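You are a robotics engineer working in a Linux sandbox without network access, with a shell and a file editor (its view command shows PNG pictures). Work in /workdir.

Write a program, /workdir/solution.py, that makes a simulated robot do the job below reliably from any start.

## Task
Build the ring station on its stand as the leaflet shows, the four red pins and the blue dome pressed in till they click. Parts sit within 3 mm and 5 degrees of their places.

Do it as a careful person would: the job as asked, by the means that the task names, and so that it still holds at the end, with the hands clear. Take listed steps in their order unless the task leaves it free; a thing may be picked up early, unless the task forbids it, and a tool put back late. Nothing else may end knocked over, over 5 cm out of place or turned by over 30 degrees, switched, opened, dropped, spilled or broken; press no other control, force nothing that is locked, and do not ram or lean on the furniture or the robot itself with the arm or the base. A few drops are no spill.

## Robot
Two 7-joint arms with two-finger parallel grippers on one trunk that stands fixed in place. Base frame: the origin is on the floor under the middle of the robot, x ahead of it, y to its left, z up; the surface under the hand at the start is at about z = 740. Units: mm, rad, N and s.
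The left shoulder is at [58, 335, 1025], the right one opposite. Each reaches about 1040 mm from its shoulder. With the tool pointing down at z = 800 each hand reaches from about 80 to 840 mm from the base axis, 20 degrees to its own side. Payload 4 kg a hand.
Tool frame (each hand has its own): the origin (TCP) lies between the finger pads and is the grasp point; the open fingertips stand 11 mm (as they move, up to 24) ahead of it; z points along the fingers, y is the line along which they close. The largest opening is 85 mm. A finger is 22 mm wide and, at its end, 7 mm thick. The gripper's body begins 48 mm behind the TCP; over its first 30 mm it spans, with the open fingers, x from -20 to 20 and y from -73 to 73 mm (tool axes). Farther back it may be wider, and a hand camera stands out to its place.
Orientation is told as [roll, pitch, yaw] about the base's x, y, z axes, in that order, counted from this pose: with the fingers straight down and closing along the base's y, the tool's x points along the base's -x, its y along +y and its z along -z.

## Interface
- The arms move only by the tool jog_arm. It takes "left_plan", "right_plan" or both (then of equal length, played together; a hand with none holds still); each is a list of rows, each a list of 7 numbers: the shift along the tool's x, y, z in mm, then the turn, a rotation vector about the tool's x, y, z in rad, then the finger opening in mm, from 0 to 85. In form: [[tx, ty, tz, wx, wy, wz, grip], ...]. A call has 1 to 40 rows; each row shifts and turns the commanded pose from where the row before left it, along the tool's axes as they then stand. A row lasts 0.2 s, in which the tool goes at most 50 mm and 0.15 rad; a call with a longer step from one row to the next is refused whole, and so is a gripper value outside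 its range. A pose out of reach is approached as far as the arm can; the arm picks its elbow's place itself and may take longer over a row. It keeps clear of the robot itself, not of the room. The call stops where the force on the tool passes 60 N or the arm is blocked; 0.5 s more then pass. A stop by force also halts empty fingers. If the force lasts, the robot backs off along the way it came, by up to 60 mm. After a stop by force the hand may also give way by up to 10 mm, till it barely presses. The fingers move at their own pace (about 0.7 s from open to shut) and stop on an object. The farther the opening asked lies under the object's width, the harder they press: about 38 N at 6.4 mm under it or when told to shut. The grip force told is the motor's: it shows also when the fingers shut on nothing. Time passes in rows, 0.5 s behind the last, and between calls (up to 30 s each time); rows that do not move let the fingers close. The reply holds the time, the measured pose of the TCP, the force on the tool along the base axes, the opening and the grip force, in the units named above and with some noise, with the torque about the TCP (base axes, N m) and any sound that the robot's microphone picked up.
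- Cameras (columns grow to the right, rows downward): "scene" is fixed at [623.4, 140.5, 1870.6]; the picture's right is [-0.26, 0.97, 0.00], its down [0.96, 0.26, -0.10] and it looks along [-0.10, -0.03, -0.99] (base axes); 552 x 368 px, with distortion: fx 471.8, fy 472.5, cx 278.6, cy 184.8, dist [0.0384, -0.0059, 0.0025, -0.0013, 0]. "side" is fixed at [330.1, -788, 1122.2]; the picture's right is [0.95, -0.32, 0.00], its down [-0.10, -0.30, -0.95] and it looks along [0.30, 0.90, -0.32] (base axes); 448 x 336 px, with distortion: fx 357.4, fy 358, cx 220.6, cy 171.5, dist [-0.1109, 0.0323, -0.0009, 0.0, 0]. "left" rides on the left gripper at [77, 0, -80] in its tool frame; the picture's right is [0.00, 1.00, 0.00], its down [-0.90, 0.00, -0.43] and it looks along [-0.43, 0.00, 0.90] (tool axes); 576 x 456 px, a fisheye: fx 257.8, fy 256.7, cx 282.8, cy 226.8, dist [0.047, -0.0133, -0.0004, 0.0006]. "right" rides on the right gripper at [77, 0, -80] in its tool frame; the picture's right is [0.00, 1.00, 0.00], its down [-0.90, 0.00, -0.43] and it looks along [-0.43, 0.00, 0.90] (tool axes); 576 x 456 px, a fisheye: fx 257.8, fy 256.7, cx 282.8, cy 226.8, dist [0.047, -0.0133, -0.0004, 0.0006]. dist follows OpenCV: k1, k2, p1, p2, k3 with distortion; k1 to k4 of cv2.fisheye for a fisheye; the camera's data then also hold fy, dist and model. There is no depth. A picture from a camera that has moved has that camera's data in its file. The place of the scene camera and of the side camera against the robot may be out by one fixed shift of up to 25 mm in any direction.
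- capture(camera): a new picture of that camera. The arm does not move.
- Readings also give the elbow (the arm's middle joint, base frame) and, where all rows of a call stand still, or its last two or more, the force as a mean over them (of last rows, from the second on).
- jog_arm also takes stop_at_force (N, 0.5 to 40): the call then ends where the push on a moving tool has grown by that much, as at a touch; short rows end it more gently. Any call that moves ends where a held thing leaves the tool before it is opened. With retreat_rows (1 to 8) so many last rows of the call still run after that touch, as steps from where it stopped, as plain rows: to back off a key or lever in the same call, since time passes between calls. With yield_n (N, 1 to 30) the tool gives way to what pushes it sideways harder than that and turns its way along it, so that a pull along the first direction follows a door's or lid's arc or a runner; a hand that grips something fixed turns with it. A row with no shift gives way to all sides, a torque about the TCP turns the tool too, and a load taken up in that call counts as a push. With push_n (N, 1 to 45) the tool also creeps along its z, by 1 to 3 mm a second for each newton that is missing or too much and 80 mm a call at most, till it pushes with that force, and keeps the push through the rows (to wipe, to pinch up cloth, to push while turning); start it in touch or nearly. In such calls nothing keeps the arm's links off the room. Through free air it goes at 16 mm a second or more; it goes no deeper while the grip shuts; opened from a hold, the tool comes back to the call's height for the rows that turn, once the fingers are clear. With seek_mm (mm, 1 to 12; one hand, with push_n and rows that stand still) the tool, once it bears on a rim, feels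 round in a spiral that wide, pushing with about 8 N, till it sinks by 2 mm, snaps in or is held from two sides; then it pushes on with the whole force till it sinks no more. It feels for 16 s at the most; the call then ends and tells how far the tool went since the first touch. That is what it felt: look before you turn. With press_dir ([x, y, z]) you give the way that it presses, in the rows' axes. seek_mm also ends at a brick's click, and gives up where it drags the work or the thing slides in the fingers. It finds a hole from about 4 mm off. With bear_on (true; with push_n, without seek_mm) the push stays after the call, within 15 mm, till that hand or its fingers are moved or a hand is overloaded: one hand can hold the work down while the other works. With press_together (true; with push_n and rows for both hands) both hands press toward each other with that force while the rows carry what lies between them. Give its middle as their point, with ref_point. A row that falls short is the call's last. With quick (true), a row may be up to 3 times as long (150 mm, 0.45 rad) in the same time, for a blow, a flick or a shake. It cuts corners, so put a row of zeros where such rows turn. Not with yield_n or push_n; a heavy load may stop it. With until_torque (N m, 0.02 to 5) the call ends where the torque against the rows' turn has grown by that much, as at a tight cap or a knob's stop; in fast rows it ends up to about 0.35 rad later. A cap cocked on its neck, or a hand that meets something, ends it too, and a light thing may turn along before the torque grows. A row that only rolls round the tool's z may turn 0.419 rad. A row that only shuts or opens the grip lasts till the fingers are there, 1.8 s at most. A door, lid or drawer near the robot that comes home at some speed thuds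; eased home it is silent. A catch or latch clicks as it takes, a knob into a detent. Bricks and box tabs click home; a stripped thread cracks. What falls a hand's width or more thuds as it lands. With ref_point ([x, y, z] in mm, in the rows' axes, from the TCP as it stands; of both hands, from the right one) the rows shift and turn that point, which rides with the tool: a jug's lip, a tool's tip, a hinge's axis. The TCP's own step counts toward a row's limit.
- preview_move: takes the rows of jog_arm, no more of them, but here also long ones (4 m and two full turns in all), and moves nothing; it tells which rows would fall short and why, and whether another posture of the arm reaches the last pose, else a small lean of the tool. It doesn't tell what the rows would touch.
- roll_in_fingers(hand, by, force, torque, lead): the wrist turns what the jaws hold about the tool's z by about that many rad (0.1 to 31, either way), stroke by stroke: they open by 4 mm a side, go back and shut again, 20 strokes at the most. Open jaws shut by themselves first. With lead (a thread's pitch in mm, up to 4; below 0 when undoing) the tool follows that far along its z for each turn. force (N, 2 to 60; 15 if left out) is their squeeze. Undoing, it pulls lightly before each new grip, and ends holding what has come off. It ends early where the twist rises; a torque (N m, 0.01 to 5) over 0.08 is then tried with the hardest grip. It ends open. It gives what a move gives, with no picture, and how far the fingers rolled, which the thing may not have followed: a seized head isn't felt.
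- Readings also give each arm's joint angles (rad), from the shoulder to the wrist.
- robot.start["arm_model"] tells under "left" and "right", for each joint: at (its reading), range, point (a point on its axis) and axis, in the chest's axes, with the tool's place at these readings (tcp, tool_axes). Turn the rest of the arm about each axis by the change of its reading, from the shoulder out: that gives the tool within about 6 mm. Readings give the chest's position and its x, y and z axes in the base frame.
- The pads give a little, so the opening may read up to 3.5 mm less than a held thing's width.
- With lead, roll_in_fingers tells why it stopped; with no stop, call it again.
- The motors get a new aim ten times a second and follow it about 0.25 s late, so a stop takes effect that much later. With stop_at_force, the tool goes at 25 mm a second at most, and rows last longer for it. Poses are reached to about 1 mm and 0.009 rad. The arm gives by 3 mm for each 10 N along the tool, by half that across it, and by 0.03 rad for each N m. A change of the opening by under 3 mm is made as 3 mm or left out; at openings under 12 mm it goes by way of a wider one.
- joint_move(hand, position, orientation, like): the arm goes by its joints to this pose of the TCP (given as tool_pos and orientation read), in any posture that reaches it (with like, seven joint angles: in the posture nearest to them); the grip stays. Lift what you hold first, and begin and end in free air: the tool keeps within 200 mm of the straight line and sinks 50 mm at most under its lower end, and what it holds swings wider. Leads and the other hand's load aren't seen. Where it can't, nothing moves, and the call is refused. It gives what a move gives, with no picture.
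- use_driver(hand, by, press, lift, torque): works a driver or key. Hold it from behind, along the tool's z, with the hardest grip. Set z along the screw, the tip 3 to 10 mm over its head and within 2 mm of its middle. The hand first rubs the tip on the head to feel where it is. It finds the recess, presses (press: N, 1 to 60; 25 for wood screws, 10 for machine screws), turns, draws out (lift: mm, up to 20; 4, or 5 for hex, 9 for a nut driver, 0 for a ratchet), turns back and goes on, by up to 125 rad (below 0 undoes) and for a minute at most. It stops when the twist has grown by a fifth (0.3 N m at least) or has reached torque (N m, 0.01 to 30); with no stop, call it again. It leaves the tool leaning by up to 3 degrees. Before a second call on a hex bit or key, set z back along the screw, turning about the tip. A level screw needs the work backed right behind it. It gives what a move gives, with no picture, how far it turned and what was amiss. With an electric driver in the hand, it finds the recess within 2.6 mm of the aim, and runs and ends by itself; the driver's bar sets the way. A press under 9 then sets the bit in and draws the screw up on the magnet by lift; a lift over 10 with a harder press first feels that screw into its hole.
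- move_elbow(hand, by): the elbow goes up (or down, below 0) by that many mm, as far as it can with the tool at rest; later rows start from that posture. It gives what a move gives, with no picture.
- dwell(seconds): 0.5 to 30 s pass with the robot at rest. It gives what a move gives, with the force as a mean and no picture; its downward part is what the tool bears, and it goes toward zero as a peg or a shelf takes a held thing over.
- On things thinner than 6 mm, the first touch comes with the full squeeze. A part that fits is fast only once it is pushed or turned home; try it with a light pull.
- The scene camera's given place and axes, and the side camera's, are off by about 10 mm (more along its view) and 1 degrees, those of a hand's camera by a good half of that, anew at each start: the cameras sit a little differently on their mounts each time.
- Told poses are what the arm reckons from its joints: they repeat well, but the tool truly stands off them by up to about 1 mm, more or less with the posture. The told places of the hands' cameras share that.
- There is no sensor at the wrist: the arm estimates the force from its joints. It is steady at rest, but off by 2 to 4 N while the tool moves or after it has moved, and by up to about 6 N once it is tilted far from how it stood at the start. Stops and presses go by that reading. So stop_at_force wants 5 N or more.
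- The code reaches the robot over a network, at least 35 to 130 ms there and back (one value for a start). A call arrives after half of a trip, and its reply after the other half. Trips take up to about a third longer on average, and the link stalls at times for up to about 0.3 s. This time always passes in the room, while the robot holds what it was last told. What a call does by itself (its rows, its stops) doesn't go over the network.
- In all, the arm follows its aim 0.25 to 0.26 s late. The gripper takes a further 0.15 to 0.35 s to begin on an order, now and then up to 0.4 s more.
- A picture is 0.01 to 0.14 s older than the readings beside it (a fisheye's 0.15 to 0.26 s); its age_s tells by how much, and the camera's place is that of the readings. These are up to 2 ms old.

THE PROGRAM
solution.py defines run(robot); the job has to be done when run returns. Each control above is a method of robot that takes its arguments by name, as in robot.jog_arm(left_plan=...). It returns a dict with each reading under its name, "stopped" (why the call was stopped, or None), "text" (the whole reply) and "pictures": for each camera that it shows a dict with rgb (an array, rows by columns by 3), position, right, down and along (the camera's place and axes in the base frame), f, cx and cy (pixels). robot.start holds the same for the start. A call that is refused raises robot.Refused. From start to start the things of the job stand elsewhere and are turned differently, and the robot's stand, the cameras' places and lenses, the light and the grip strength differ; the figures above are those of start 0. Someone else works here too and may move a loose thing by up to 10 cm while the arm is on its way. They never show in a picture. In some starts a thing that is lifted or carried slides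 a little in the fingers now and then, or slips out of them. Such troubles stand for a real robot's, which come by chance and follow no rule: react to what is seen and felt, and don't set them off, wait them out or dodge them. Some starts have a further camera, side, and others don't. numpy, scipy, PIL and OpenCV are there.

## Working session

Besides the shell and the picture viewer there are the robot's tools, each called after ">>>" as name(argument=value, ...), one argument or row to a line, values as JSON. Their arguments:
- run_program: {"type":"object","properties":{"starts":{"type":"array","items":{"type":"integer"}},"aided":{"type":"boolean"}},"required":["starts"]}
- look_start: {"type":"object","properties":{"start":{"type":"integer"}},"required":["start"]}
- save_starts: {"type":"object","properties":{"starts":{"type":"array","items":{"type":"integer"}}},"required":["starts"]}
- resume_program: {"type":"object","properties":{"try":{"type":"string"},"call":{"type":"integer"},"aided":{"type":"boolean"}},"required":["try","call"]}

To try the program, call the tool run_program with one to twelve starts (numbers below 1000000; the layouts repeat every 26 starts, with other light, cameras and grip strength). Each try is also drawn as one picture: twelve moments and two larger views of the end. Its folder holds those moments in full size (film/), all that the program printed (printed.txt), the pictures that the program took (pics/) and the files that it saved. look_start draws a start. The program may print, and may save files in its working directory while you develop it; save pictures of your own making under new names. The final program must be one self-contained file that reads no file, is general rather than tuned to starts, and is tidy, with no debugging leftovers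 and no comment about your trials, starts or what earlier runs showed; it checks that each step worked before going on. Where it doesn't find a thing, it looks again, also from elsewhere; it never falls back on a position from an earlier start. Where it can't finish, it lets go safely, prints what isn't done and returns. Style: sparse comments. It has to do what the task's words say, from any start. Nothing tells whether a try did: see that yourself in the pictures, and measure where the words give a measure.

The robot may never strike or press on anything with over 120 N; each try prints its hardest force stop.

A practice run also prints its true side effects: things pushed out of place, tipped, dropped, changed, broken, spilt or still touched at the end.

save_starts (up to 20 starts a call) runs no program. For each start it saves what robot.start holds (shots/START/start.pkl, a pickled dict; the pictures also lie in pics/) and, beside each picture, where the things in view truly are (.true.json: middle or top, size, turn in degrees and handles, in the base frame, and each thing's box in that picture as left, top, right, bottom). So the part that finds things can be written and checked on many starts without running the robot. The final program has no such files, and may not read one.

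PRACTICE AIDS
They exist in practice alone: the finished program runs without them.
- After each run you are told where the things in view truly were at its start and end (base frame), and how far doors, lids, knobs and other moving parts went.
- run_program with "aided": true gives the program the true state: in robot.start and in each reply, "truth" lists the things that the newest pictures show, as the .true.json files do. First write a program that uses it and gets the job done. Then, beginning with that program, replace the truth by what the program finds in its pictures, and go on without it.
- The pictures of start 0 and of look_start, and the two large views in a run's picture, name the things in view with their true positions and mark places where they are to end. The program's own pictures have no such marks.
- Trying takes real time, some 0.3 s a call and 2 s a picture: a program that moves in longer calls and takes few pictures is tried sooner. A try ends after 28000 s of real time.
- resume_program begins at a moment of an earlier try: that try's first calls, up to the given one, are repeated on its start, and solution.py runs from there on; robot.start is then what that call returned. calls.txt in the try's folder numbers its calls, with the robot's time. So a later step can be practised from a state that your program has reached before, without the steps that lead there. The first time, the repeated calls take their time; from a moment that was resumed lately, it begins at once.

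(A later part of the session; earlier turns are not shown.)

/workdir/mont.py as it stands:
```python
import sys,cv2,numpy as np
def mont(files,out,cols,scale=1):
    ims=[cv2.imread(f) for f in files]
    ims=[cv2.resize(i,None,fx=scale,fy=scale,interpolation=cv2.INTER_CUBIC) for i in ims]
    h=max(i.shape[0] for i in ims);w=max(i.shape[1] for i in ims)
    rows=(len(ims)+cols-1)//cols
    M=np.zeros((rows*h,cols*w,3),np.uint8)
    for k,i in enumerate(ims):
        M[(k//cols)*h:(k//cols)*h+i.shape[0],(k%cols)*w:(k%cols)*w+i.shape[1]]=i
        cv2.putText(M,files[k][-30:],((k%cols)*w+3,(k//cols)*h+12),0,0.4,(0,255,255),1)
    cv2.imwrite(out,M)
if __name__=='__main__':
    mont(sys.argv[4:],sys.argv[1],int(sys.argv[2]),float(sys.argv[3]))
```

View /workdir/v/a.png

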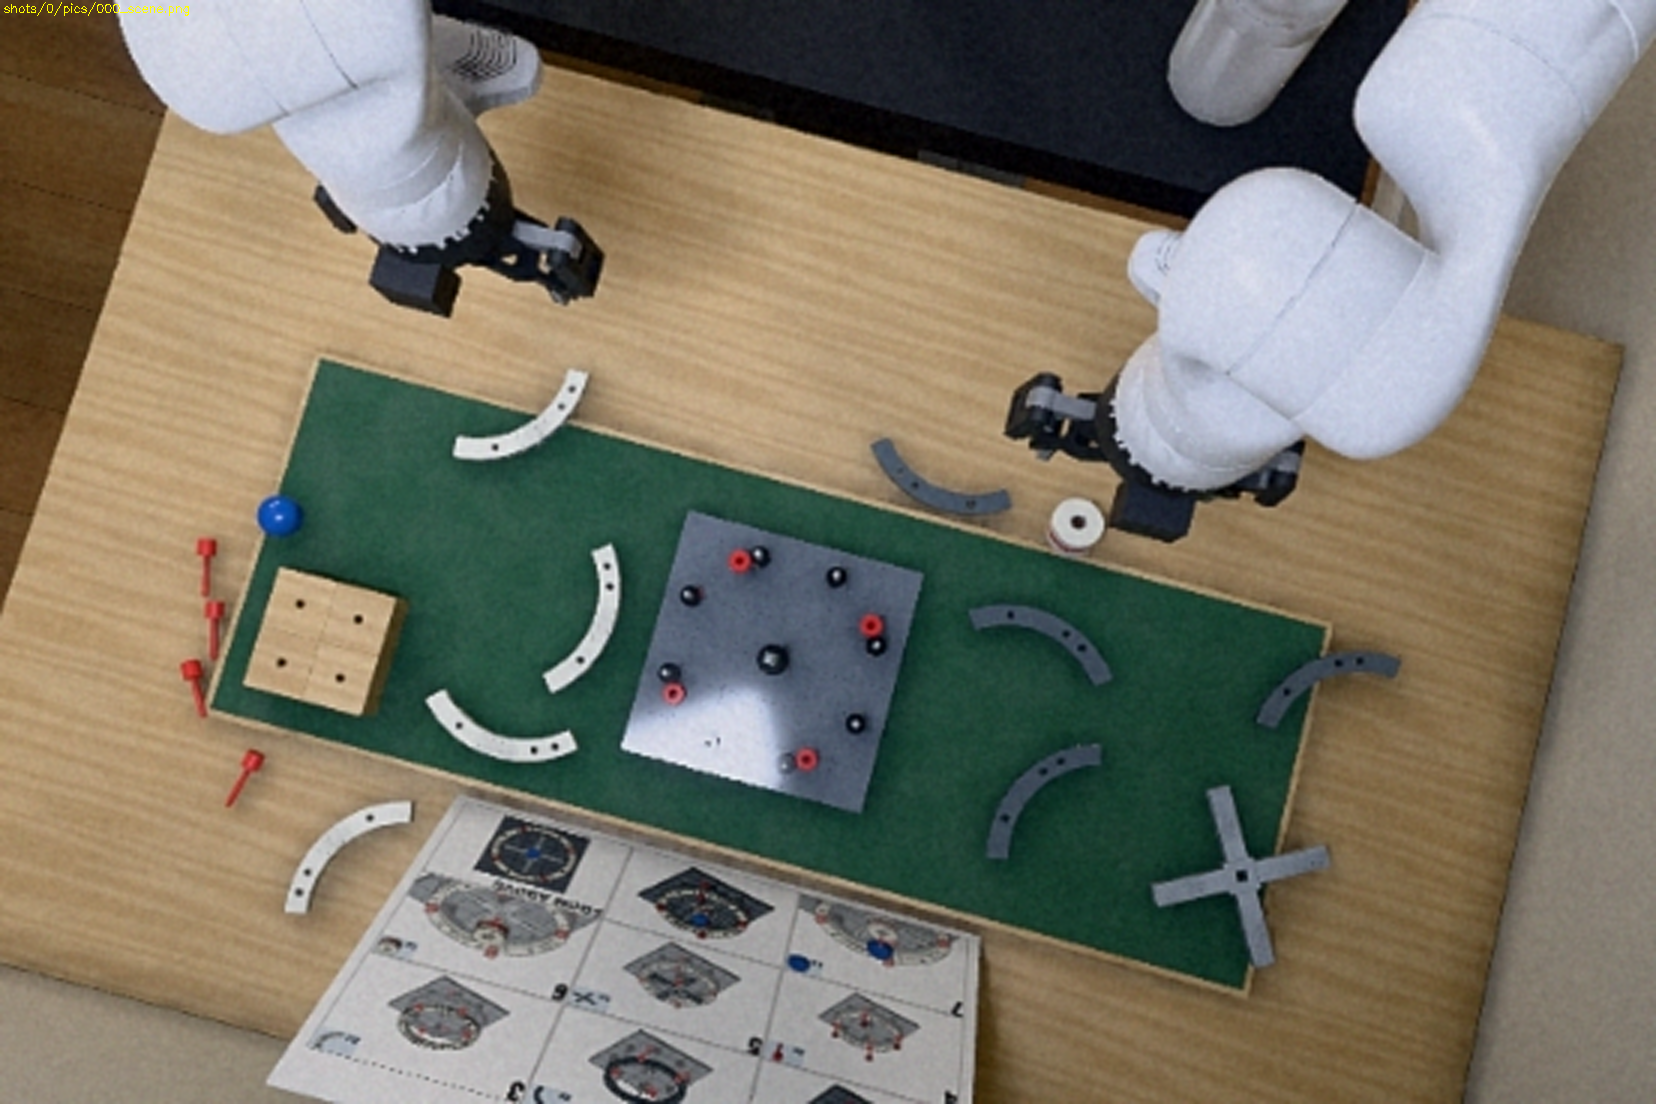

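View /workdir/v/b.png

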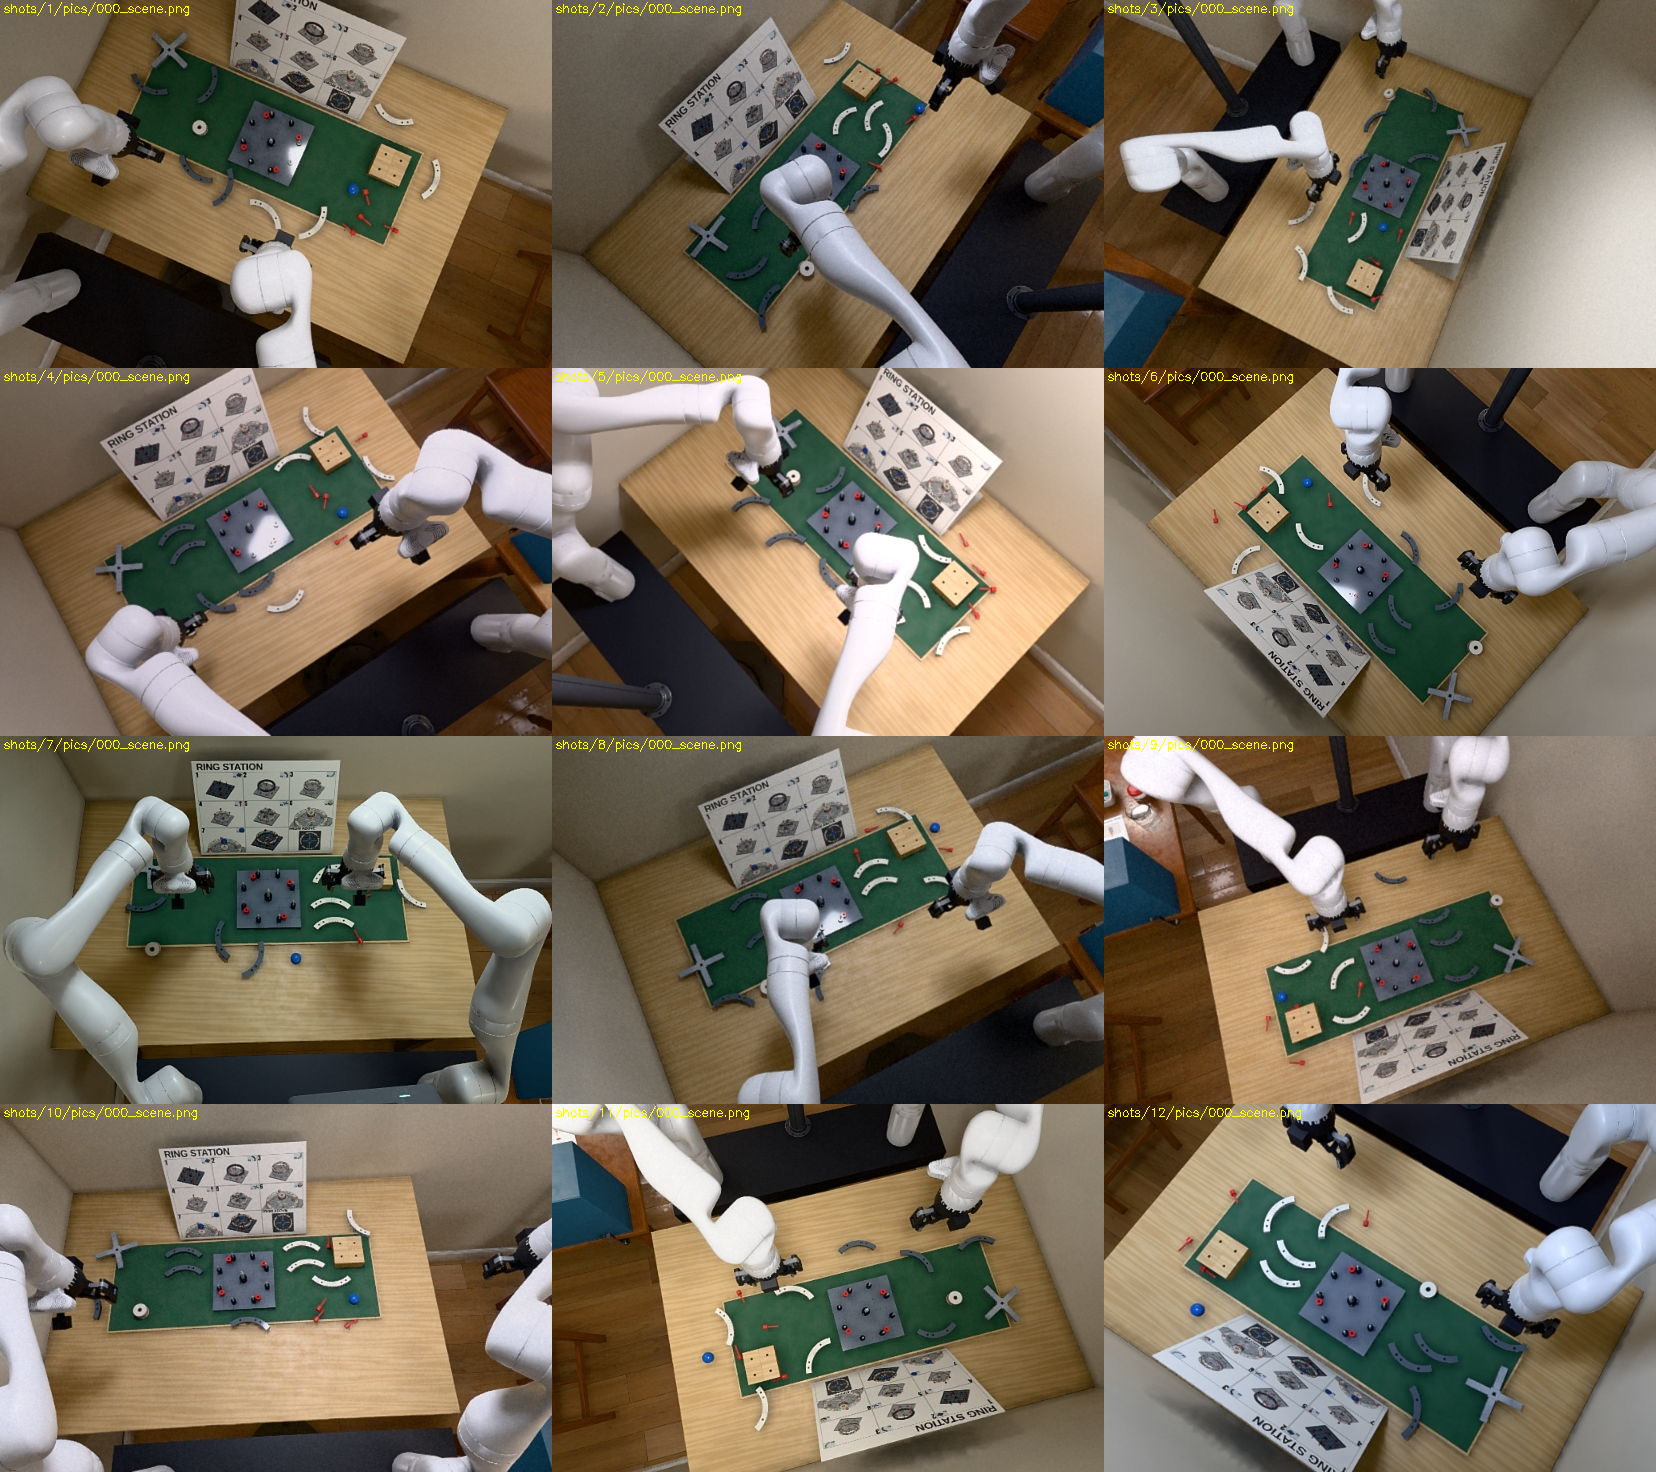

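View /workdir/v/d.png

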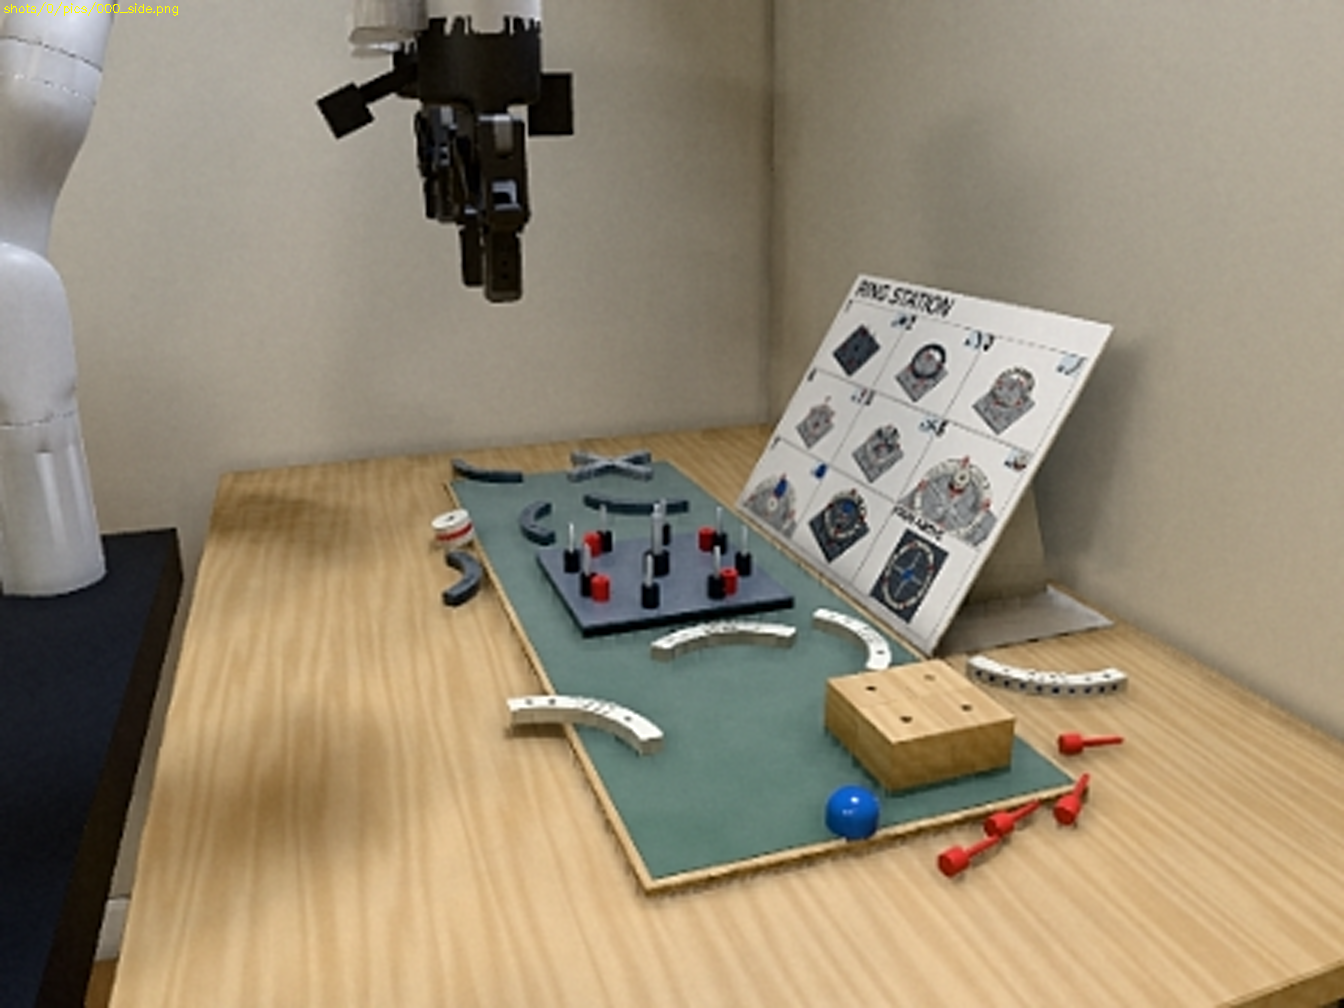

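View /workdir/v/c.png

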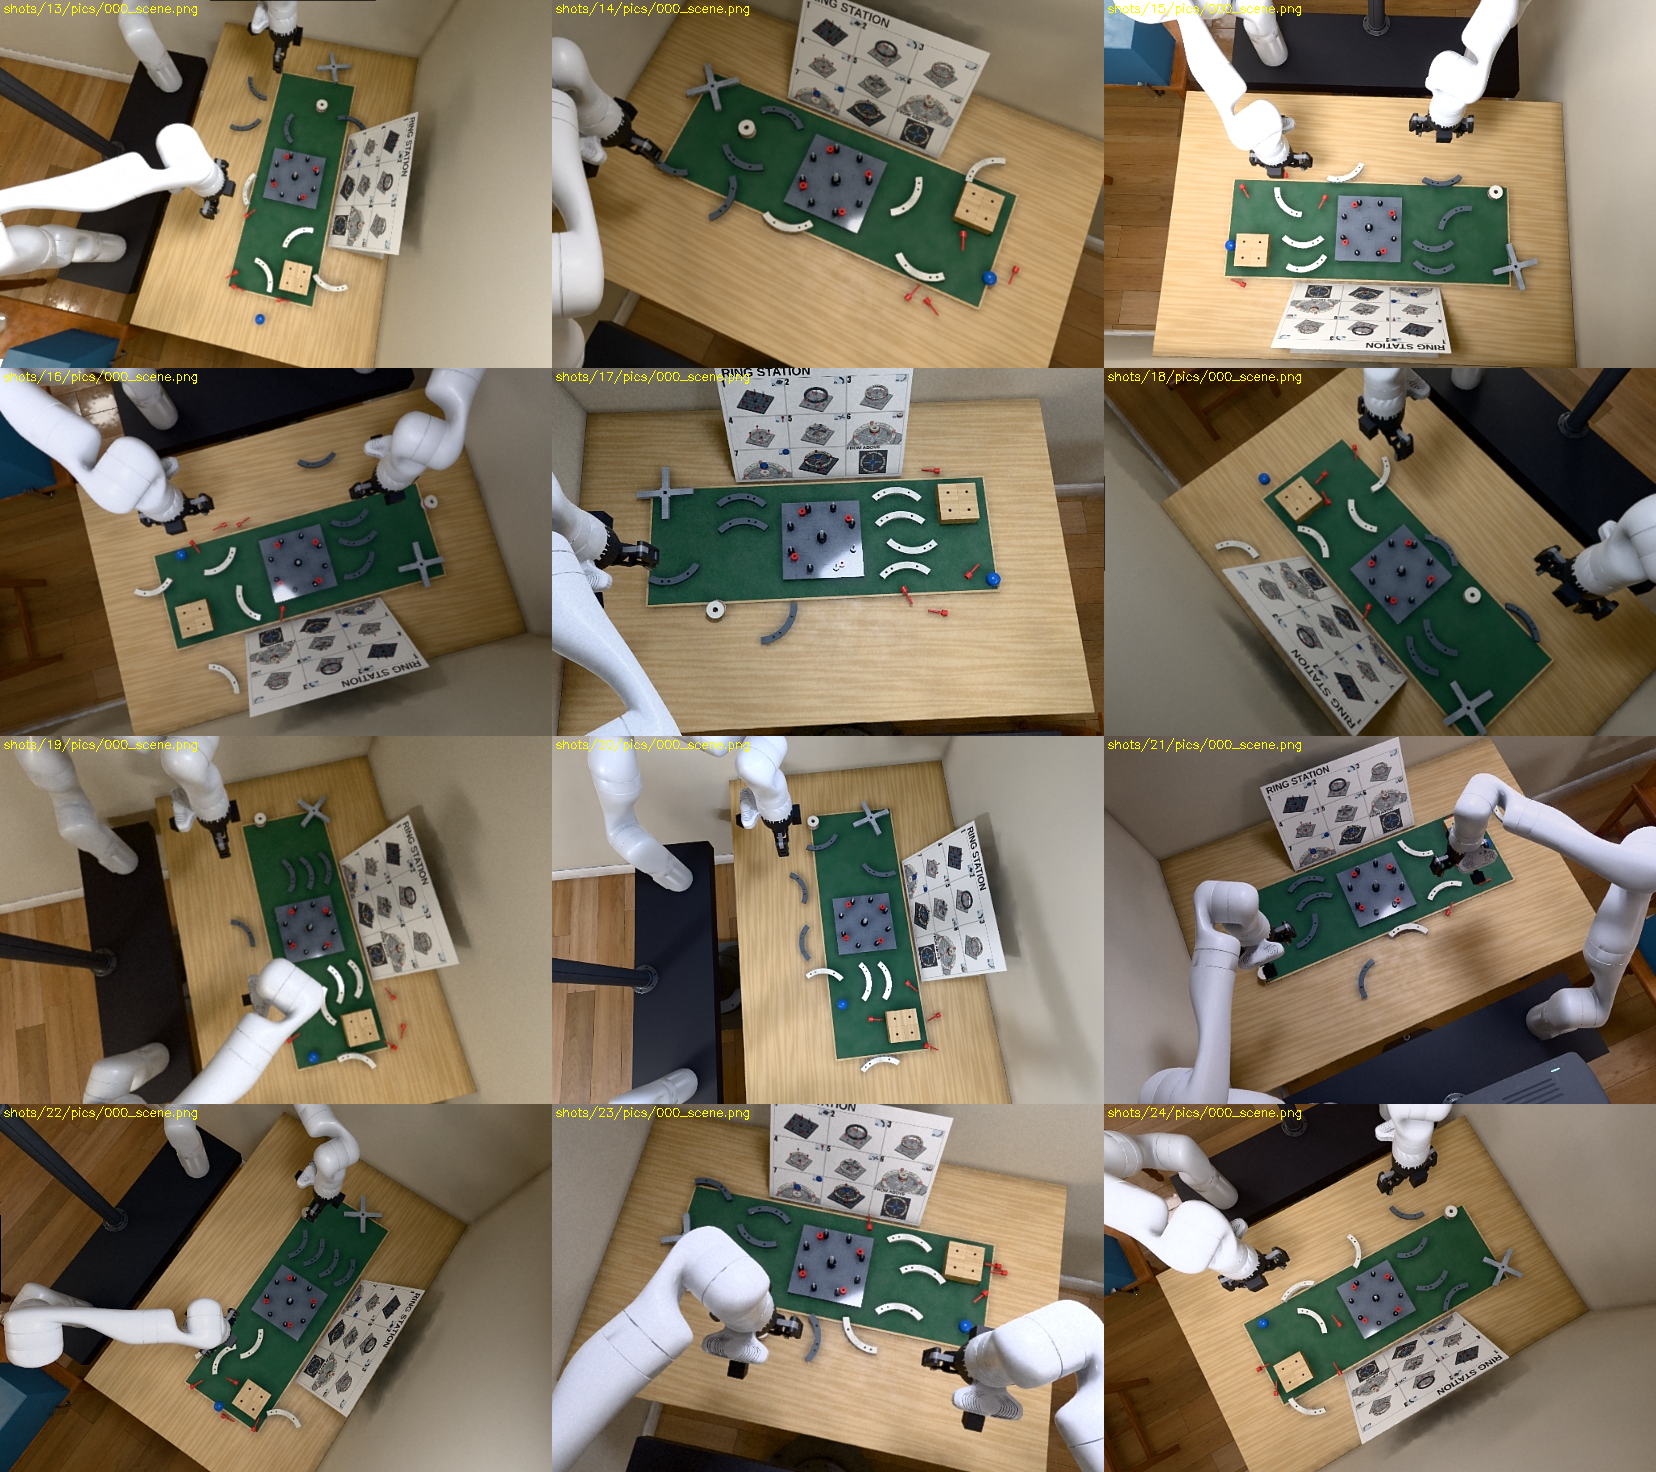

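```bash
cd /workdir; cat > tr.py <<'E'
import json,glob,pickle,numpy as np
def truth(s):
    out=[]
    for f in sorted(glob.glob(f'shots/{s}/pics/*.true.json')):
        for t in json.load(open(f))['things']:
            if not any(o['name']==t['name'] and o['centre']==t['centre'] for o in out): out.append(t)
    return out
def start(s): return pickle.load(open(f'shots/{s}/start.pkl','rb'))
if __name__=='__main__':
  for s in range(26):
    T=truth(s);d=start(s)
    print('==',s,d['left_tool_pos'],d['right_tool_pos'],d['left_orientation'],list(d['pictures']),len(T))
    for n in ['project board','grey curved beam','white curved beam','spoke cross','striped drum','red pin','blue dome']:
        print('  ',n[:7],' | '.join('%d,%d,%d y%d t%d'%(*t['centre'],t['yaw'],t['tilt']) for t in T if t['name']==n))
E
python3 tr.py
```

```text
== 0 [467.8, 276.5, 1088.2] [446.9, -107.7, 1061.2] [0.0, 0.0, 0.0] ['scene', 'right', 'left', 'side'] 16
   project 628,100,762 y-90 t0
   grey cu 550,299,755 y80 t0 | 454,189,746 y-99 t0 | 527,518,755 y128 t0 | 669,324,755 y149 t0
   white c 848,-182,747 y146 t0 | 631,-47,756 y-6 t0 | 493,-139,756 y-43 t0 | 731,-91,756 y-93 t0
   spoke c 688,490,756 y118 t0
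   striped 461,302,758 y73 t15
   red pin 668,-351,747 y-74 t90 | 760,-328,750 y-59 t97 | 714,-330,747 y-73 t90 | 818,-274,747 y-102 t90
   blue do 614,-304,760 y47 t0
== 1 [508.7, 190.5, 1035.0] [423.0, -181.0, 1075.3] [-0.002, -0.001, 0.0] ['scene', 'right', 'left', 'side'] 16
   project 
   grey cu 499,20,753 y179 t6 | 508,124,751 y73 t11 | 682,348,755 y87 t0 | 756,185,755 y-179 t0
   white c 508,-260,754 y164 t7 | 485,-120,747 y-110 t0 | 763,-521,747 y-176 t0 | 889,-345,747 y88 t0
   spoke c 805,337,756 y-111 t0
   striped 630,158,762 y-120 t0
   red pin 640,-366,756 y-53 t90 | 536,-354,756 y-17 t90 | 578,-386,756 y-17 t90 | 586,-464,753 y-57 t108
   blue do 645,-320,760 y-76 t0
== 2 [486.9, 242.6, 997.2] [421.4, -184.9, 1094.0] [0.0, -0.002, 0.0] ['scene', 'right', 'left', 'side'] 16
   project 
   grey cu 468,25,753 y-101 t15 | 489,432,755 y-72 t0 | 667,241,755 y-89 t0 | 592,394,755 y61 t0
   white c 516,-166,756 y118 t0 | 604,-214,756 y-78 t0 | 667,-143,756 y-89 t0 | 834,-340,747 y80 t0
   spoke c 745,393,756 y-176 t0
   striped 467,293,759 y-114 t20
   red pin 497,-78,756 y18 t90 | 495,-274,756 y71 t90 | 627,-358,756 y63 t90 | 677,-352,756 y114 t90
   blue do 494,-328,760 y-147 t0
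== 3 [488.9, 237.0, 1043.2] [498.0, -217.5, 1037.5] [0.0, 0.0, 0.0] ['scene', 'right', 'left', 'side'] 16
   project 628,-50,762 y-90 t0
   grey cu 631,358,755 y-49 t0 | 488,-23,755 y82 t0 | 702,109,755 y30 t0 | 461,178,752 y69 t13
   white c 479,-429,756 y-53 t0 | 603,-240,756 y-92 t0 | 397,-278,747 y-112 t0 | 652,-489,752 y161 t11
   spoke c 798,285,754 y35 t7
   striped 470,308,759 y162 t22
   red pin 744,-201,756 y-171 t90 | 702,-320,756 y78 t90 | 764,-423,756 y140 t90 | 562,-219,756 y-169 t90
   blue do 678,-199,760 y-137 t0
== 4 [492.7, 368.2, 994.5] [447.4, -106.2, 1098.2] [-0.002, -0.002, 0.0] ['scene', 'right', 'left', 'side'] 16
   project 
   grey cu 537,298,755 y40 t0 | 518,166,752 y89 t20 | 717,291,755 y-89 t0 | 781,293,755 y-93 t0
   white c 430,121,747 y85 t0 | 628,-334,754 y21 t11 | 793,-125,756 y-101 t0 | 868,-248,753 y-3 t9
   spoke c 776,485,756 y63 t0
   striped 519,394,759 y-84 t22
   red pin 674,-130,756 y92 t90 | 746,-356,747 y-176 t90 | 628,-142,756 y49 t90 | 504,-122,747 y-177 t90
   blue do 570,-167,760 y44 t0
== 5 [525.1, 140.3, 1023.1] [486.1, -244.6, 1048.3] [0.0, 0.0, 0.0] ['scene', 'right', 'left', 'side'] 16
   project 
   grey cu 499,257,752 y-34 t6 | 515,-78,751 y83 t12 | 497,98,752 y-39 t6 | 724,137,755 y-179 t0
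   white c 657,-273,756 y-87 t0 | 634,-432,753 y-7 t15 | 541,-261,756 y116 t0 | 782,-228,756 y93 t0
   spoke c 730,372,756 y-99 t0
   striped 645,227,762 y60 t0
   red pin 738,-423,751 y-148 t101 | 877,-262,747 y-21 t90 | 810,-410,756 y-126 t92 | 839,-355,747 y4 t90
   blue do 651,-160,760 y46 t0
== 6 [453.6, 298.7, 1053.3] [452.3, -84.5, 1026.3] [-0.003, 0.002, 0.0] ['scene', 'right', 'left', 'side'] 16
   project 
   grey cu 486,311,755 y-2 t0 | 456,113,751 y64 t11 | 635,225,755 y-103 t0 | 731,243,755 y-93 t0
   white c 608,-365,756 y85 t0 | 414,-116,747 y-111 t0 | 667,-143,756 y-89 t0 | 851,-241,747 y-178 t0
   spoke c 699,505,753 y-149 t5
   striped 543,464,762 y93 t0
   red pin 670,-361,756 y41 t90 | 825,-411,747 y-35 t90 | 530,-187,756 y-156 t90 | 744,-376,756 y-104 t90
   blue do 540,-279,760 y-110 t0
== 7 [536.8, 307.0, 1012.1] [534.3, -100.7, 1021.0] [-0.002, -0.001, 0.0] ['scene', 'right', 'left', 'side'] 16
   project 628,100,762 y-90 t0
   grey cu 493,241,755 y9 t0 | 704,305,755 y-149 t0 | 607,468,755 y102 t0 | 429,142,751 y152 t9
   white c 539,-95,756 y-87 t0 | 603,-90,756 y-92 t0 | 711,-91,756 y-63 t0 | 628,-337,754 y42 t8
   spoke c 730,465,756 y5 t0
   striped 469,438,759 y-179 t22
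   red pin 496,-164,756 y114 t90 | 624,-197,756 y-155 t90 | 757,-333,747 y-65 t90
   blue do 434,23,751 y67 t0
== 8 [485.8, 243.3, 1029.7] [435.8, -147.3, 1047.1] [0.0, 0.002, 0.0] ['scene', 'right', 'left', 'side'] 16
   project 
   grey cu 464,198,746 y-37 t0 | 653,294,755 y-92 t0 | 520,450,754 y-114 t12 | 781,294,755 y-93 t0
   white c 570,-270,756 y-136 t0 | 653,-90,756 y-92 t0 | 717,-93,756 y-89 t0 | 852,-253,753 y-135 t10
   spoke c 655,495,756 y-180 t0
   striped 514,348,758 y-163 t17
   red pin 768,-75,756 y141 t90 | 504,-78,747 y-154 t90 | 671,-340,747 y-36 t90 | 837,-163,747 y-3 t90
   blue do 751,-348,751 y-154 t0
== 9 [432.3, 158.5, 1064.7] [513.0, -177.9, 1027.5] [0.002, -0.002, -0.002] ['scene', 'right', 'left', 'side'] 16
   project 628,-50,762 y-90 t0
   grey cu 315,44,746 y-120 t0 | 603,144,755 y-92 t0 | 516,137,755 y-89 t0 | 731,143,755 y-93 t0
   white c 444,-253,753 y-5 t5 | 517,-376,756 y-98 t0 | 586,-232,756 y126 t0 | 731,-241,756 y-93 t0
   spoke c 727,332,756 y-47 t0
   striped 534,362,762 y-56 t0
   red pin 645,-413,756 y-120 t90 | 801,-442,747 y159 t90 | 660,-191,756 y-30 t90 | 658,-500,747 y-111 t90
   blue do 595,-435,760 y-1 t0
== 10 [469.8, 414.9, 1057.0] [485.3, -541.0, 1043.9] [0.0, 0.002, -0.002] ['scene', 'right', 'left', 'side'] 15
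   project 
   grey cu 583,571,746 y-155 t0 | 483,83,755 y-99 t0 | 667,291,755 y-89 t0 | 731,293,755 y-93 t0
   white c 664,-99,756 y-85 t0 | 604,-176,756 y86 t0 | 806,-280,753 y28 t6 | 731,-91,756 y-93 t0
   spoke c 753,511,756 y107 t0
   striped 538,415,762 y65 t0
   red pin 468,-225,749 y31 t96 | 529,-140,756 y-129 t90 | 495,-129,756 y50 t90 | 743,-180,756 y89 t90
   blue do 541,-240,760 y83 t0
== 11 [490.7, 234.2, 1050.0] [514.7, -172.2, 1016.6] [-0.002, -0.002, 0.0] ['scene', 'right', 'left', 'side'] 16
   project 628,50,762 y-90 t0
   grey cu 503,255,755 y41 t0 | 412,82,746 y82 t0 | 494,448,755 y88 t0 | 731,243,755 y-93 t0
   white c 508,-145,756 y69 t0 | 558,-367,756 y8 t0 | 816,-314,753 y-15 t9 | 708,-125,756 y132 t0
   spoke c 699,460,756 y-153 t0
   striped 649,324,762 y95 t0
   red pin 481,-307,752 y164 t104 | 594,-238,756 y169 t90 | 643,-349,756 y100 t90 | 748,-247,756 y-172 t90
   blue do 636,-440,751 y171 t0
== 12 [516.7, 354.5, 999.0] [445.5, -113.9, 1057.7] [0.0, 0.0, -0.002] ['scene', 'right', 'left', 'side'] 16
   project 628,50,762 y-90 t0
   grey cu 505,409,755 y-84 t0 | 614,282,755 y-89 t0 | 667,241,755 y-89 t0 | 765,313,755 y21 t0
   white c 469,-119,755 y176 t7 | 603,-140,756 y-92 t0 | 667,-143,756 y-89 t0 | 530,-248,756 y177 t0
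   spoke c 625,451,756 y7 t0
   striped 497,191,762 y-97 t0
   red pin 412,-46,747 y-67 t90 | 553,-369,752 y-84 t103 | 753,-298,756 y178 t90 | 727,-399,747 y-97 t90
   blue do 844,-265,751 y136 t0
== 13 [512.4, 340.5, 1022.9] [446.1, -113.3, 1054.4] [0.002, -0.002, 0.0] ['scene', 'right', 'left', 'side'] 16
   project 628,50,762 y-90 t0
   grey cu 561,233,755 y101 t0 | 397,213,746 y-154 t0 | 398,369,746 y139 t0 | 789,311,754 y-11 t7
   white c 469,-26,753 y91 t21 | 674,-150,756 y43 t0 | 814,-282,753 y174 t5 | 598,-298,756 y-53 t0
   spoke c 676,526,752 y-162 t4
   striped 663,348,762 y58 t0
   red pin 497,-110,756 y-42 t90 | 486,-326,756 y-47 t90 | 519,-362,756 y-98 t90 | 676,-365,756 y98 t90
   blue do 613,-440,751 y153 t0
== 14 [508.2, 464.7, 993.3] [482.6, -546.6, 1048.8] [0.0, 0.0, -0.002] ['scene', 'right', 'left', 'side'] 15
   project 
   grey cu 527,327,755 y176 t8 | 632,338,755 y82 t0 | 548,501,755 y79 t0 | 781,293,755 y-93 t0
   white c 557,-160,756 y87 t0 | 532,165,756 y102 t0 | 708,-78,756 y165 t0 | 854,-217,753 y-36 t10
   spoke c 782,497,756 y-50 t0
   striped 710,360,762 y-99 t0
   red pin 492,-218,747 y151 t90 | 662,-231,756 y108 t90 | 505,-168,747 y-112 t90 | 635,-365,747 y84 t90
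   blue do 605,-315,760 y93 t0
== 15 [427.1, 169.8, 1083.1] [501.4, -209.8, 1002.5] [0.0, 0.0, 0.0] ['scene', 'right', 'left', 'side'] 16
   project 628,0,762 y-90 t0
   grey cu 577,251,755 y125 t0 | 472,217,754 y-84 t19 | 667,191,755 y-89 t0 | 731,193,755 y-93 t0
   white c 460,-75,753 y-64 t9 | 556,-251,756 y-135 t0 | 667,-193,756 y-89 t0 | 735,-176,756 y-73 t0
   spoke c 720,431,755 y-73 t7
   striped 503,375,762 y-81 t0
   red pin 548,-143,756 y65 t90 | 522,-378,756 y124 t90 | 790,-375,747 y-20 t90 | 451,-267,747 y111 t90
   blue do 684,-403,760 y150 t0
== 16 [517.0, 167.9, 997.7] [467.0, -278.2, 1060.6] [0.0, 0.0, 0.0] ['scene', 'right', 'left', 'side'] 16
   project 
   grey cu 539,139,755 y-87 t0 | 603,144,755 y-92 t0 | 335,94,746 y-92 t0 | 687,128,755 y-64 t0
   white c 561,-271,756 y-64 t0 | 581,-485,754 y-87 t7 | 699,-231,756 y-162 t0 | 886,-345,747 y33 t0
   spoke c 725,303,756 y178 t0
   striped 554,381,759 y-125 t20
   red pin 455,-176,747 y-160 t90 | 492,-336,756 y45 t90 | 451,-250,747 y-170 t90 | 756,-137,756 y8 t90
   blue do 504,-382,760 y110 t0
== 17 [497.9, 390.6, 1086.7] [463.7, -581.1, 1031.5] [0.0, 0.0, 0.0] ['scene', 'right', 'left', 'side'] 15
   project 
   grey cu 548,401,755 y105 t0 | 421,153,746 y136 t0 | 667,241,755 y-89 t0 | 731,244,755 y-93 t0
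   white c 539,-145,756 y-87 t0 | 596,-167,756 y86 t0 | 667,-143,756 y-89 t0 | 731,-140,756 y-93 t0
   spoke c 759,431,756 y-88 t0
   striped 466,303,758 y143 t18
   red pin 798,-234,747 y-7 t90 | 530,-308,756 y-44 t90 | 477,-146,756 y-154 t90 | 437,-216,747 y-12 t90
   blue do 507,-354,760 y-22 t0
== 18 [475.3, 263.3, 1070.4] [506.9, -196.5, 1041.7] [0.001, 0.002, 0.0] ['scene', 'right', 'left', 'side'] 16
   project 628,0,762 y-90 t0
   grey cu 468,301,752 y86 t19 | 494,24,755 y92 t0 | 667,191,755 y-89 t0 | 731,193,755 y-93 t0
   white c 474,-247,756 y32 t10 | 603,-190,756 y-92 t0 | 737,-221,756 y93 t0 | 907,-343,747 y125 t0
   spoke c 723,356,756 y80 t0
   striped 526,167,762 y170 t0
   red pin 761,19,756 y116 t90 | 638,-299,756 y167 t90 | 485,-350,756 y-32 t90 | 611,-354,756 y97 t90
   blue do 731,-462,751 y3 t0
== 19 [427.3, 169.0, 1097.0] [494.8, -226.0, 1026.3] [0.0, 0.0, 0.0] ['scene', 'right', 'left', 'side'] 16
   project 628,-50,762 y-90 t0
   grey cu 412,-8,746 y-62 t0 | 603,144,755 y-92 t0 | 667,141,755 y-89 t0 | 731,143,755 y-93 t0
   white c 666,-474,755 y-24 t13 | 616,-303,756 y91 t0 | 667,-243,756 y-89 t0 | 731,-241,756 y-93 t0
   spoke c 744,360,756 y-139 t0
   striped 551,367,762 y-43 t0
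   red pin 492,-371,756 y35 t90 | 826,-311,747 y26 t90 | 830,-430,747 y-27 t90 | 779,-458,751 y20 t101
   blue do 537,-439,760 y-47 t0
== 20 [456.9, 295.2, 1057.0] [478.1, -556.1, 1036.6] [0.0, -0.003, -0.002] ['scene', 'right', 'left', 'side'] 16
   project 
   grey cu 567,400,755 y-162 t0 | 469,59,746 y87 t0 | 472,254,746 y-71 t0 | 747,277,755 y159 t0
   white c 524,-52,756 y-11 t8 | 653,-90,756 y-92 t0 | 717,-93,756 y-89 t0 | 664,-337,752 y5 t17
   spoke c 749,480,756 y-162 t0
   striped 541,482,762 y-21 t0
   red pin 855,-225,747 y-70 t90 | 829,-310,756 y63 t90 | 799,-122,756 y-138 t90 | 670,-210,756 y79 t90
   blue do 570,-153,760 y-80 t0
== 21 [463.5, 283.3, 1097.4] [495.3, -222.2, 1038.9] [-0.002, -0.002, -0.002] ['scene', 'right', 'left', 'side'] 16
   project 628,-50,762 y-90 t0
   grey cu 577,190,755 y132 t0 | 380,90,746 y-36 t0 | 667,141,755 y-89 t0 | 731,143,755 y-93 t0
   white c 539,-245,756 y-87 t0 | 464,-88,753 y-107 t11 | 694,-541,747 y19 t0 | 697,-217,756 y46 t0
   spoke c 750,365,756 y-122 t0
   striped 508,354,762 y-168 t0
   red pin 512,-373,756 y172 t90 | 475,-236,751 y-150 t100 | 595,-321,756 y118 t90
   blue do 624,-437,760 y141 t0
== 22 [551.4, 362.3, 989.6] [530.4, -117.1, 1002.0] [-0.002, 0.0, -0.002] ['scene', 'right', 'left', 'side'] 16
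   project 628,100,762 y-90 t0
   grey cu 539,289,755 y-87 t0 | 603,294,755 y-92 t0 | 667,291,755 y-89 t0 | 731,294,755 y-93 t0
   white c 465,-173,754 y-76 t12 | 603,-90,756 y-92 t0 | 542,-182,756 y87 t0 | 818,-223,753 y12 t9
   spoke c 664,510,756 y-148 t0
   striped 497,400,762 y-72 t0
   red pin 520,-299,756 y156 t90 | 755,-295,756 y-170 t90 | 669,-332,747 y-81 t90 | 609,-226,756 y100 t90
   blue do 622,-316,760 y-115 t0
== 23 [425.6, 174.1, 1098.8] [425.3, -174.4, 1092.3] [-0.002, -0.001, 0.0] ['scene', 'right', 'left', 'side'] 16
   project 
   grey cu 477,105,751 y-172 t9 | 825,459,755 y-107 t0 | 704,314,755 y74 t0 | 781,294,755 y-93 t0
   white c 589,-95,756 y-87 t0 | 702,-138,756 y-95 t0 | 502,-4,752 y55 t11 | 781,-90,756 y-93 t0
   spoke c 668,490,756 y20 t0
   striped 467,237,753 y73 t0
   red pin 669,-293,756 y-130 t90 | 764,-315,753 y-118 t106 | 749,-333,750 y-93 t97 | 815,26,756 y103 t90
   blue do 585,-265,760 y171 t0
== 24 [437.8, 140.1, 1082.0] [475.3, -263.9, 1083.1] [0.0, 0.0, 0.0] ['scene', 'right', 'left', 'side'] 16
   project 628,-50,762 y-90 t0
   grey cu 539,139,755 y-87 t0 | 417,184,746 y-130 t0 | 667,141,755 y-89 t0 | 737,179,755 y109 t0
   white c 447,-32,753 y-17 t5 | 469,-260,753 y91 t21 | 581,-258,756 y22 t0 | 814,-406,752 y-137 t11
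   spoke c 736,368,756 y36 t0
   striped 490,312,762 y115 t0
   red pin 621,-197,756 y100 t90 | 715,-461,756 y-118 t90 | 637,-468,752 y-92 t103 | 757,-267,756 y93 t90
   blue do 514,-406,760 y39 t0
== 25 [543.8, 385.1, 1012.8] [517.1, -166.5, 1002.9] [0.0, 0.0, 0.0] ['scene', 'right', 'left', 'side'] 16
   project 628,100,762 y-90 t0
   grey cu 487,247,755 y-19 t0 | 575,401,755 y168 t0 | 667,291,755 y-89 t0 | 501,505,755 y-11 t0
   white c 539,-95,756 y-87 t0 | 611,-297,756 y-125 t0 | 428,-84,747 y-148 t0 | 419,53,747 y-74 t0
   spoke c 757,459,756 y21 t0
   striped 427,331,753 y-131 t0
   red pin 525,-241,756 y-160 t90 | 739,-59,756 y-179 t90 | 751,-314,756 y-84 t90 | 742,-151,756 y-169 t90
   blue do 785,-224,758 y-169 t31
```

```bash
cd /workdir; cat > base.py <<'E'
import numpy as np, cv2, pickle
from scipy.spatial.transform import Rotation as Rot
R0=np.diag([-1.,1,-1])
def rot(v): return Rot.from_rotvec(v).as_matrix()
def ori(roll=0,pitch=0,yaw=0): return Rot.from_euler('xyz',[roll,pitch,yaw]).as_matrix()@R0
class Arm:
    def __init__(s,robot,side):
        s.r=robot;s.side=side;s.take(robot.start);s.p=s.mp.copy();s.R=s.mR.copy();s.g=min(85,s.open)
    def take(s,r):
        k=s.side
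        s.last=r
        s.mp=np.array(r[k+'_tool_pos'],float);s.mR=ori(*r[k+'_orientation']);s.open=r[k+'_opening'];s.F=np.array(r[k+'_contact_force'])
    def rows(s,p,R,g,step=45,ast=0.14,n=1):
        w=Rot.from_matrix(s.R.T@R).as_rotvec()
        n=int(max(n,np.ceil(np.linalg.norm(p-s.p)/step),np.ceil(np.linalg.norm(w)/ast)))
        out=[];Rc=s.R
        for i in range(n):
            out.append([*map(float,Rc.T@(p-s.p)/n),*map(float,w/n),float(g)]);Rc=Rc@rot(w/n)
        return out
    def go(s,p=None,R=None,g=None,step=45,n=1,still=0,**kw):
        p=s.p if p is None else np.array(p,float);R=s.R if R is None else R;g=s.g if g is None else g
        rows=s.rows(p,R,g,step,n=n)+[[0,0,0,0,0,0,float(g)]]*still
        while rows:
            r=s.r.jog_arm(**{s.side+'_plan':rows[:40]},**kw);rows=rows[40:]
        s.take(r);s.p=p;s.R=R;s.g=g
        if r['stopped']: s.p=s.mp.copy();s.R=s.mR.copy()
        return r
E
cat base.py > solution.py; cat >> solution.py <<'E'
def run(robot):
    L=Arm(robot,'left');Rr=Arm(robot,'right')
    shots={}
    def snap(a,name):
        r=robot.capture(camera=a.side); shots[name]=(r['pictures'][a.side],a.mp,a.mR)
        cv2.imwrite(name+'.png',r['pictures'][a.side]['rgb'][...,::-1])
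    Rr.go([450,-300,1060])
    r=L.go([620,100,1000],ori(pitch=-0.6));print(r['text']);print(r.keys(),r['pictures'].keys())
    snap(L,'leaf')
    k=0
    for (x,z) in [(800,970),(760,900),(715,850)]:
        for y in [220,100,-20]:
            r=L.go([x,y,z],ori(pitch=-0.6),stop_at_force=None) if 0 else L.go([x,y,z],ori(pitch=-0.6))
            print(r['stopped'],L.mp,L.F)
            snap(L,'leaf%d'%k);k+=1
    L.go([620,100,900],ori())
    snap(L,'stand0')
    L.go([630,100,850],ori(pitch=0.44))
    snap(L,'stand1')
    L.go([560,100,850],ori(pitch=-0.3))
    snap(L,'stand2')
    L.go([560,100,950],ori())
    L.go([550,299,800]);snap(L,'grey')
    L.go([688,470,810]);snap(L,'cross')
    L.go([600,400,900])
    L.go([461,302,810]);snap(L,'drum')
    L.go([461,302,950])
    Rr.go([631,-47,950]);Rr.go([631,-47,800]);snap(Rr,'white')
    Rr.go([631,-47,900]);Rr.go([680,-300,900]);Rr.go([680,-300,830]);snap(Rr,'pins')
    pickle.dump(shots,open('shots.pkl','wb'))
E
```

```text
(no output)
```

>>> run_program(
  starts=[0],
)

```text
start 0: the program ran to its end; ended at 51 s after 43 calls; force stops 0; side effects: none; picture: runs/003_start0/film.png
truly, at the start (base frame, mm): grey curved beam middle [550.0, 299.0, 755.0], turned 80.0 degrees; white curved beam middle [848.0, -182.0, 747.0], turned 146.0 degrees; grey curved beam middle [454.0, 189.0, 746.0], turned -99.0 degrees; white curved beam middle [631.0, -47.0, 756.0], turned -6.0 degrees; grey curved beam middle [527.0, 518.0, 755.0], turned 128.0 degrees; white curved beam middle [493.0, -139.0, 756.0], turned -43.0 degrees; grey curved beam middle [669.0, 324.0, 755.0], turned 149.0 degrees; white curved beam middle [731.0, -91.0, 756.0], turned -93.0 degrees; spoke cross middle [688.0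, 490.0, 756.0], turned 118.0 degrees; striped drum middle [461.0, 302.0, 758.0], turned 73.0 degrees; red pin middle [668.0, -351.0, 747.0], turned -74.0 degrees; red pin middle [760.0, -328.0, 750.0], turned -59.0 degrees; red pin middle [714.0, -330.0, 747.0], turned -73.0 degrees; red pin middle [818.0, -274.0, 747.0], turned -102.0 degrees; blue dome middle [614.0, -304.0, 760.0], turned 47.0 degrees; project board middle [628.0, 100.0, 762.0], turned -90.0 degrees
truly, at the end (base frame, mm): grey curved beam middle [550.0, 299.0, 755.0], turned 80.0 degrees; white curved beam middle [848.0, -182.0, 747.0], turned 146.0 degrees; grey curved beam middle [454.0, 189.0, 746.0], turned -99.0 degrees; white curved beam middle [555.0, -63.0, 756.0], turned -7.0 degrees; grey curved beam middle [527.0, 518.0, 755.0], turned 128.0 degrees; white curved beam middle [493.0, -139.0, 756.0], turned -43.0 degrees; grey curved beam middle [669.0, 324.0, 755.0], turned 149.0 degrees; white curved beam middle [731.0, -91.0, 756.0], turned -93.0 degrees; spoke cross middle [688.0, 490.0, 756.0], turned 118.0 degrees; striped drum middle [461.0, 302.0, 758.0], turned 73.0 degrees; red pin middle [668.0, -351.0, 747.0], turned -74.0 degrees; red pin middle [760.0, -328.0, 750.0], turned -59.0 degrees; red pin middle [714.0, -330.0, 747.0], turned -73.0 degrees; red pin middle [818.0, -274.0, 747.0], turned -102.0 degrees; blue dome middle [614.0, -304.0, 760.0], turned 47.0 degrees; ring stand middle [623.0, 100.0, 788.0], turned -90.0 degrees
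t: 4.2
left_tool_pos: [619.5, 100.2, 999.7]
left_orientation: [0.007, -0.595, -0.005]
left_contact_force: [0.0, 1.9, -0.8]
left_ft_torque: [-0.2, 0.13, -0.27]
left_opening: 85.3
left_gripper_force: 0.1
left_joint angles: [0.169, 0.49, -0.548, 1.632, 0.902, 0.759, 1.965]
left_elbow: [253.9, 303.0, 1398.2]
right_tool_pos: [450.1, -299.6, 1060.2]
right_orientation: [0.0, 0.0, -0.002]
right_contact_force: [-0.6, -0.9, -0.1]
right_ft_torque: [-0.09, -0.02, -0.04]
right_opening: 85.3
right_gripper_force: 0.0
right_joint angles: [-0.213, 0.223, -0.363, 1.576, 0.08, 1.358, 2.981]
right_elbow: [146.9, -354.9, 1436.1]
left joints allow a turn about the tool's z of: [1.222, -6.283]
chest position: [-0.1, 0.1, 1024.7]
chest axes: [[1.0, 0.0, 0.0], [0.0, 1.0, 0.0], [0.0, 0.0, 1.0]]
dict_keys(['stopped', 'text', 't', 'left_tool_pos', 'left_orientation', 'left_contact_force', 'left_ft_torque', 'left_opening', 'left_gripper_force', 'left_joint angles', 'left_elbow', 'right_tool_pos', 'right_orientation', 'right_contact_force', 'right_ft_torque', 'right_opening', 'right_gripper_force', 'right_joint angles', 'right_elbow', "left joints allow a turn about the tool's z of", 'chest position', 'chest axes', 'pictures']) dict_keys([])
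None [799.1 219.  970.4] [-0.5  1.7 -1.5]
None [799.4 100.4 968.9] [ 0.2 -1.1  1.6]
None [799.5 -19.1 968.6] [ 0.7  1.3 -0.6]
None [760.  219.8 898.5] [-1.   0.   1.7]
None [760.2 101.5 899.9] [-1.  -0.6 -0.6]
None [759.1 -19.7 899.4] [-1.   0.1 -0.4]
None [714.2 221.6 850.4] [1.  0.2 0.7]
None [714.6 100.9 849.1] [-0.4 -1.4 -0.7]
None [714.9 -19.9 850.4] [-0.9  0.5  0.6]
```

```bash
cd /workdir; ls -R runs/003_start0 | head -80; cat runs/003_start0/calls.txt | head -20; cd runs/003_start0; python3 ../../mont.py ../../v/a.png 3 1 leaf[0-8].png
```

```text
runs/003_start0:
calls.txt
cross.png
drum.png
film
film.png
grey.png
leaf.png
leaf0.png
leaf1.png
leaf2.png
leaf3.png
leaf4.png
leaf5.png
leaf6.png
leaf7.png
leaf8.png
pics
pins.png
printed.txt
shots.pkl
solution.py
stand0.png
stand1.png
stand2.png
white.png

runs/003_start0/film:
00_0s.png
01_7s.png
02_12s.png
03_12s.png
04_18s.png
05_25s.png
06_31s.png
07_38s.png
08_44s.png
09_44s.png
10_50s.png
11_51s.png

runs/003_start0/pics:
000_left.json
000_left.png
000_right.json
000_right.png
000_scene.json
000_scene.png
000_side.json
000_side.png
003_left.json
003_left.png
006_left.json
006_left.png
008_left.json
008_left.png
010_left.json
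010_left.png
013_left.json
013_left.png
015_left.json
015_left.png
017_left.json
017_left.png
020_left.json
020_left.png
022_left.json
022_left.png
024_left.json
024_left.png
027_left.json
027_left.png
029_left.json
029_left.png
031_left.json
031_left.png
035_left.json
035_left.png
037_left.json
037_left.png
1 2.4 s jog_arm
2 4.2 s jog_arm
3 4.4 s capture
4 6.9 s jog_arm
5 7.0 s capture
6 8.3 s jog_arm
7 8.4 s capture
8 9.7 s jog_arm
9 9.9 s capture
10 12.5 s jog_arm
11 12.6 s capture
12 14.7 s jog_arm
13 14.8 s capture
14 16.2 s jog_arm
15 16.4 s capture
16 18.4 s jog_arm
17 18.6 s capture
18 20.1 s jog_arm
19 20.2 s capture
20 22.2 s jog_arm
```

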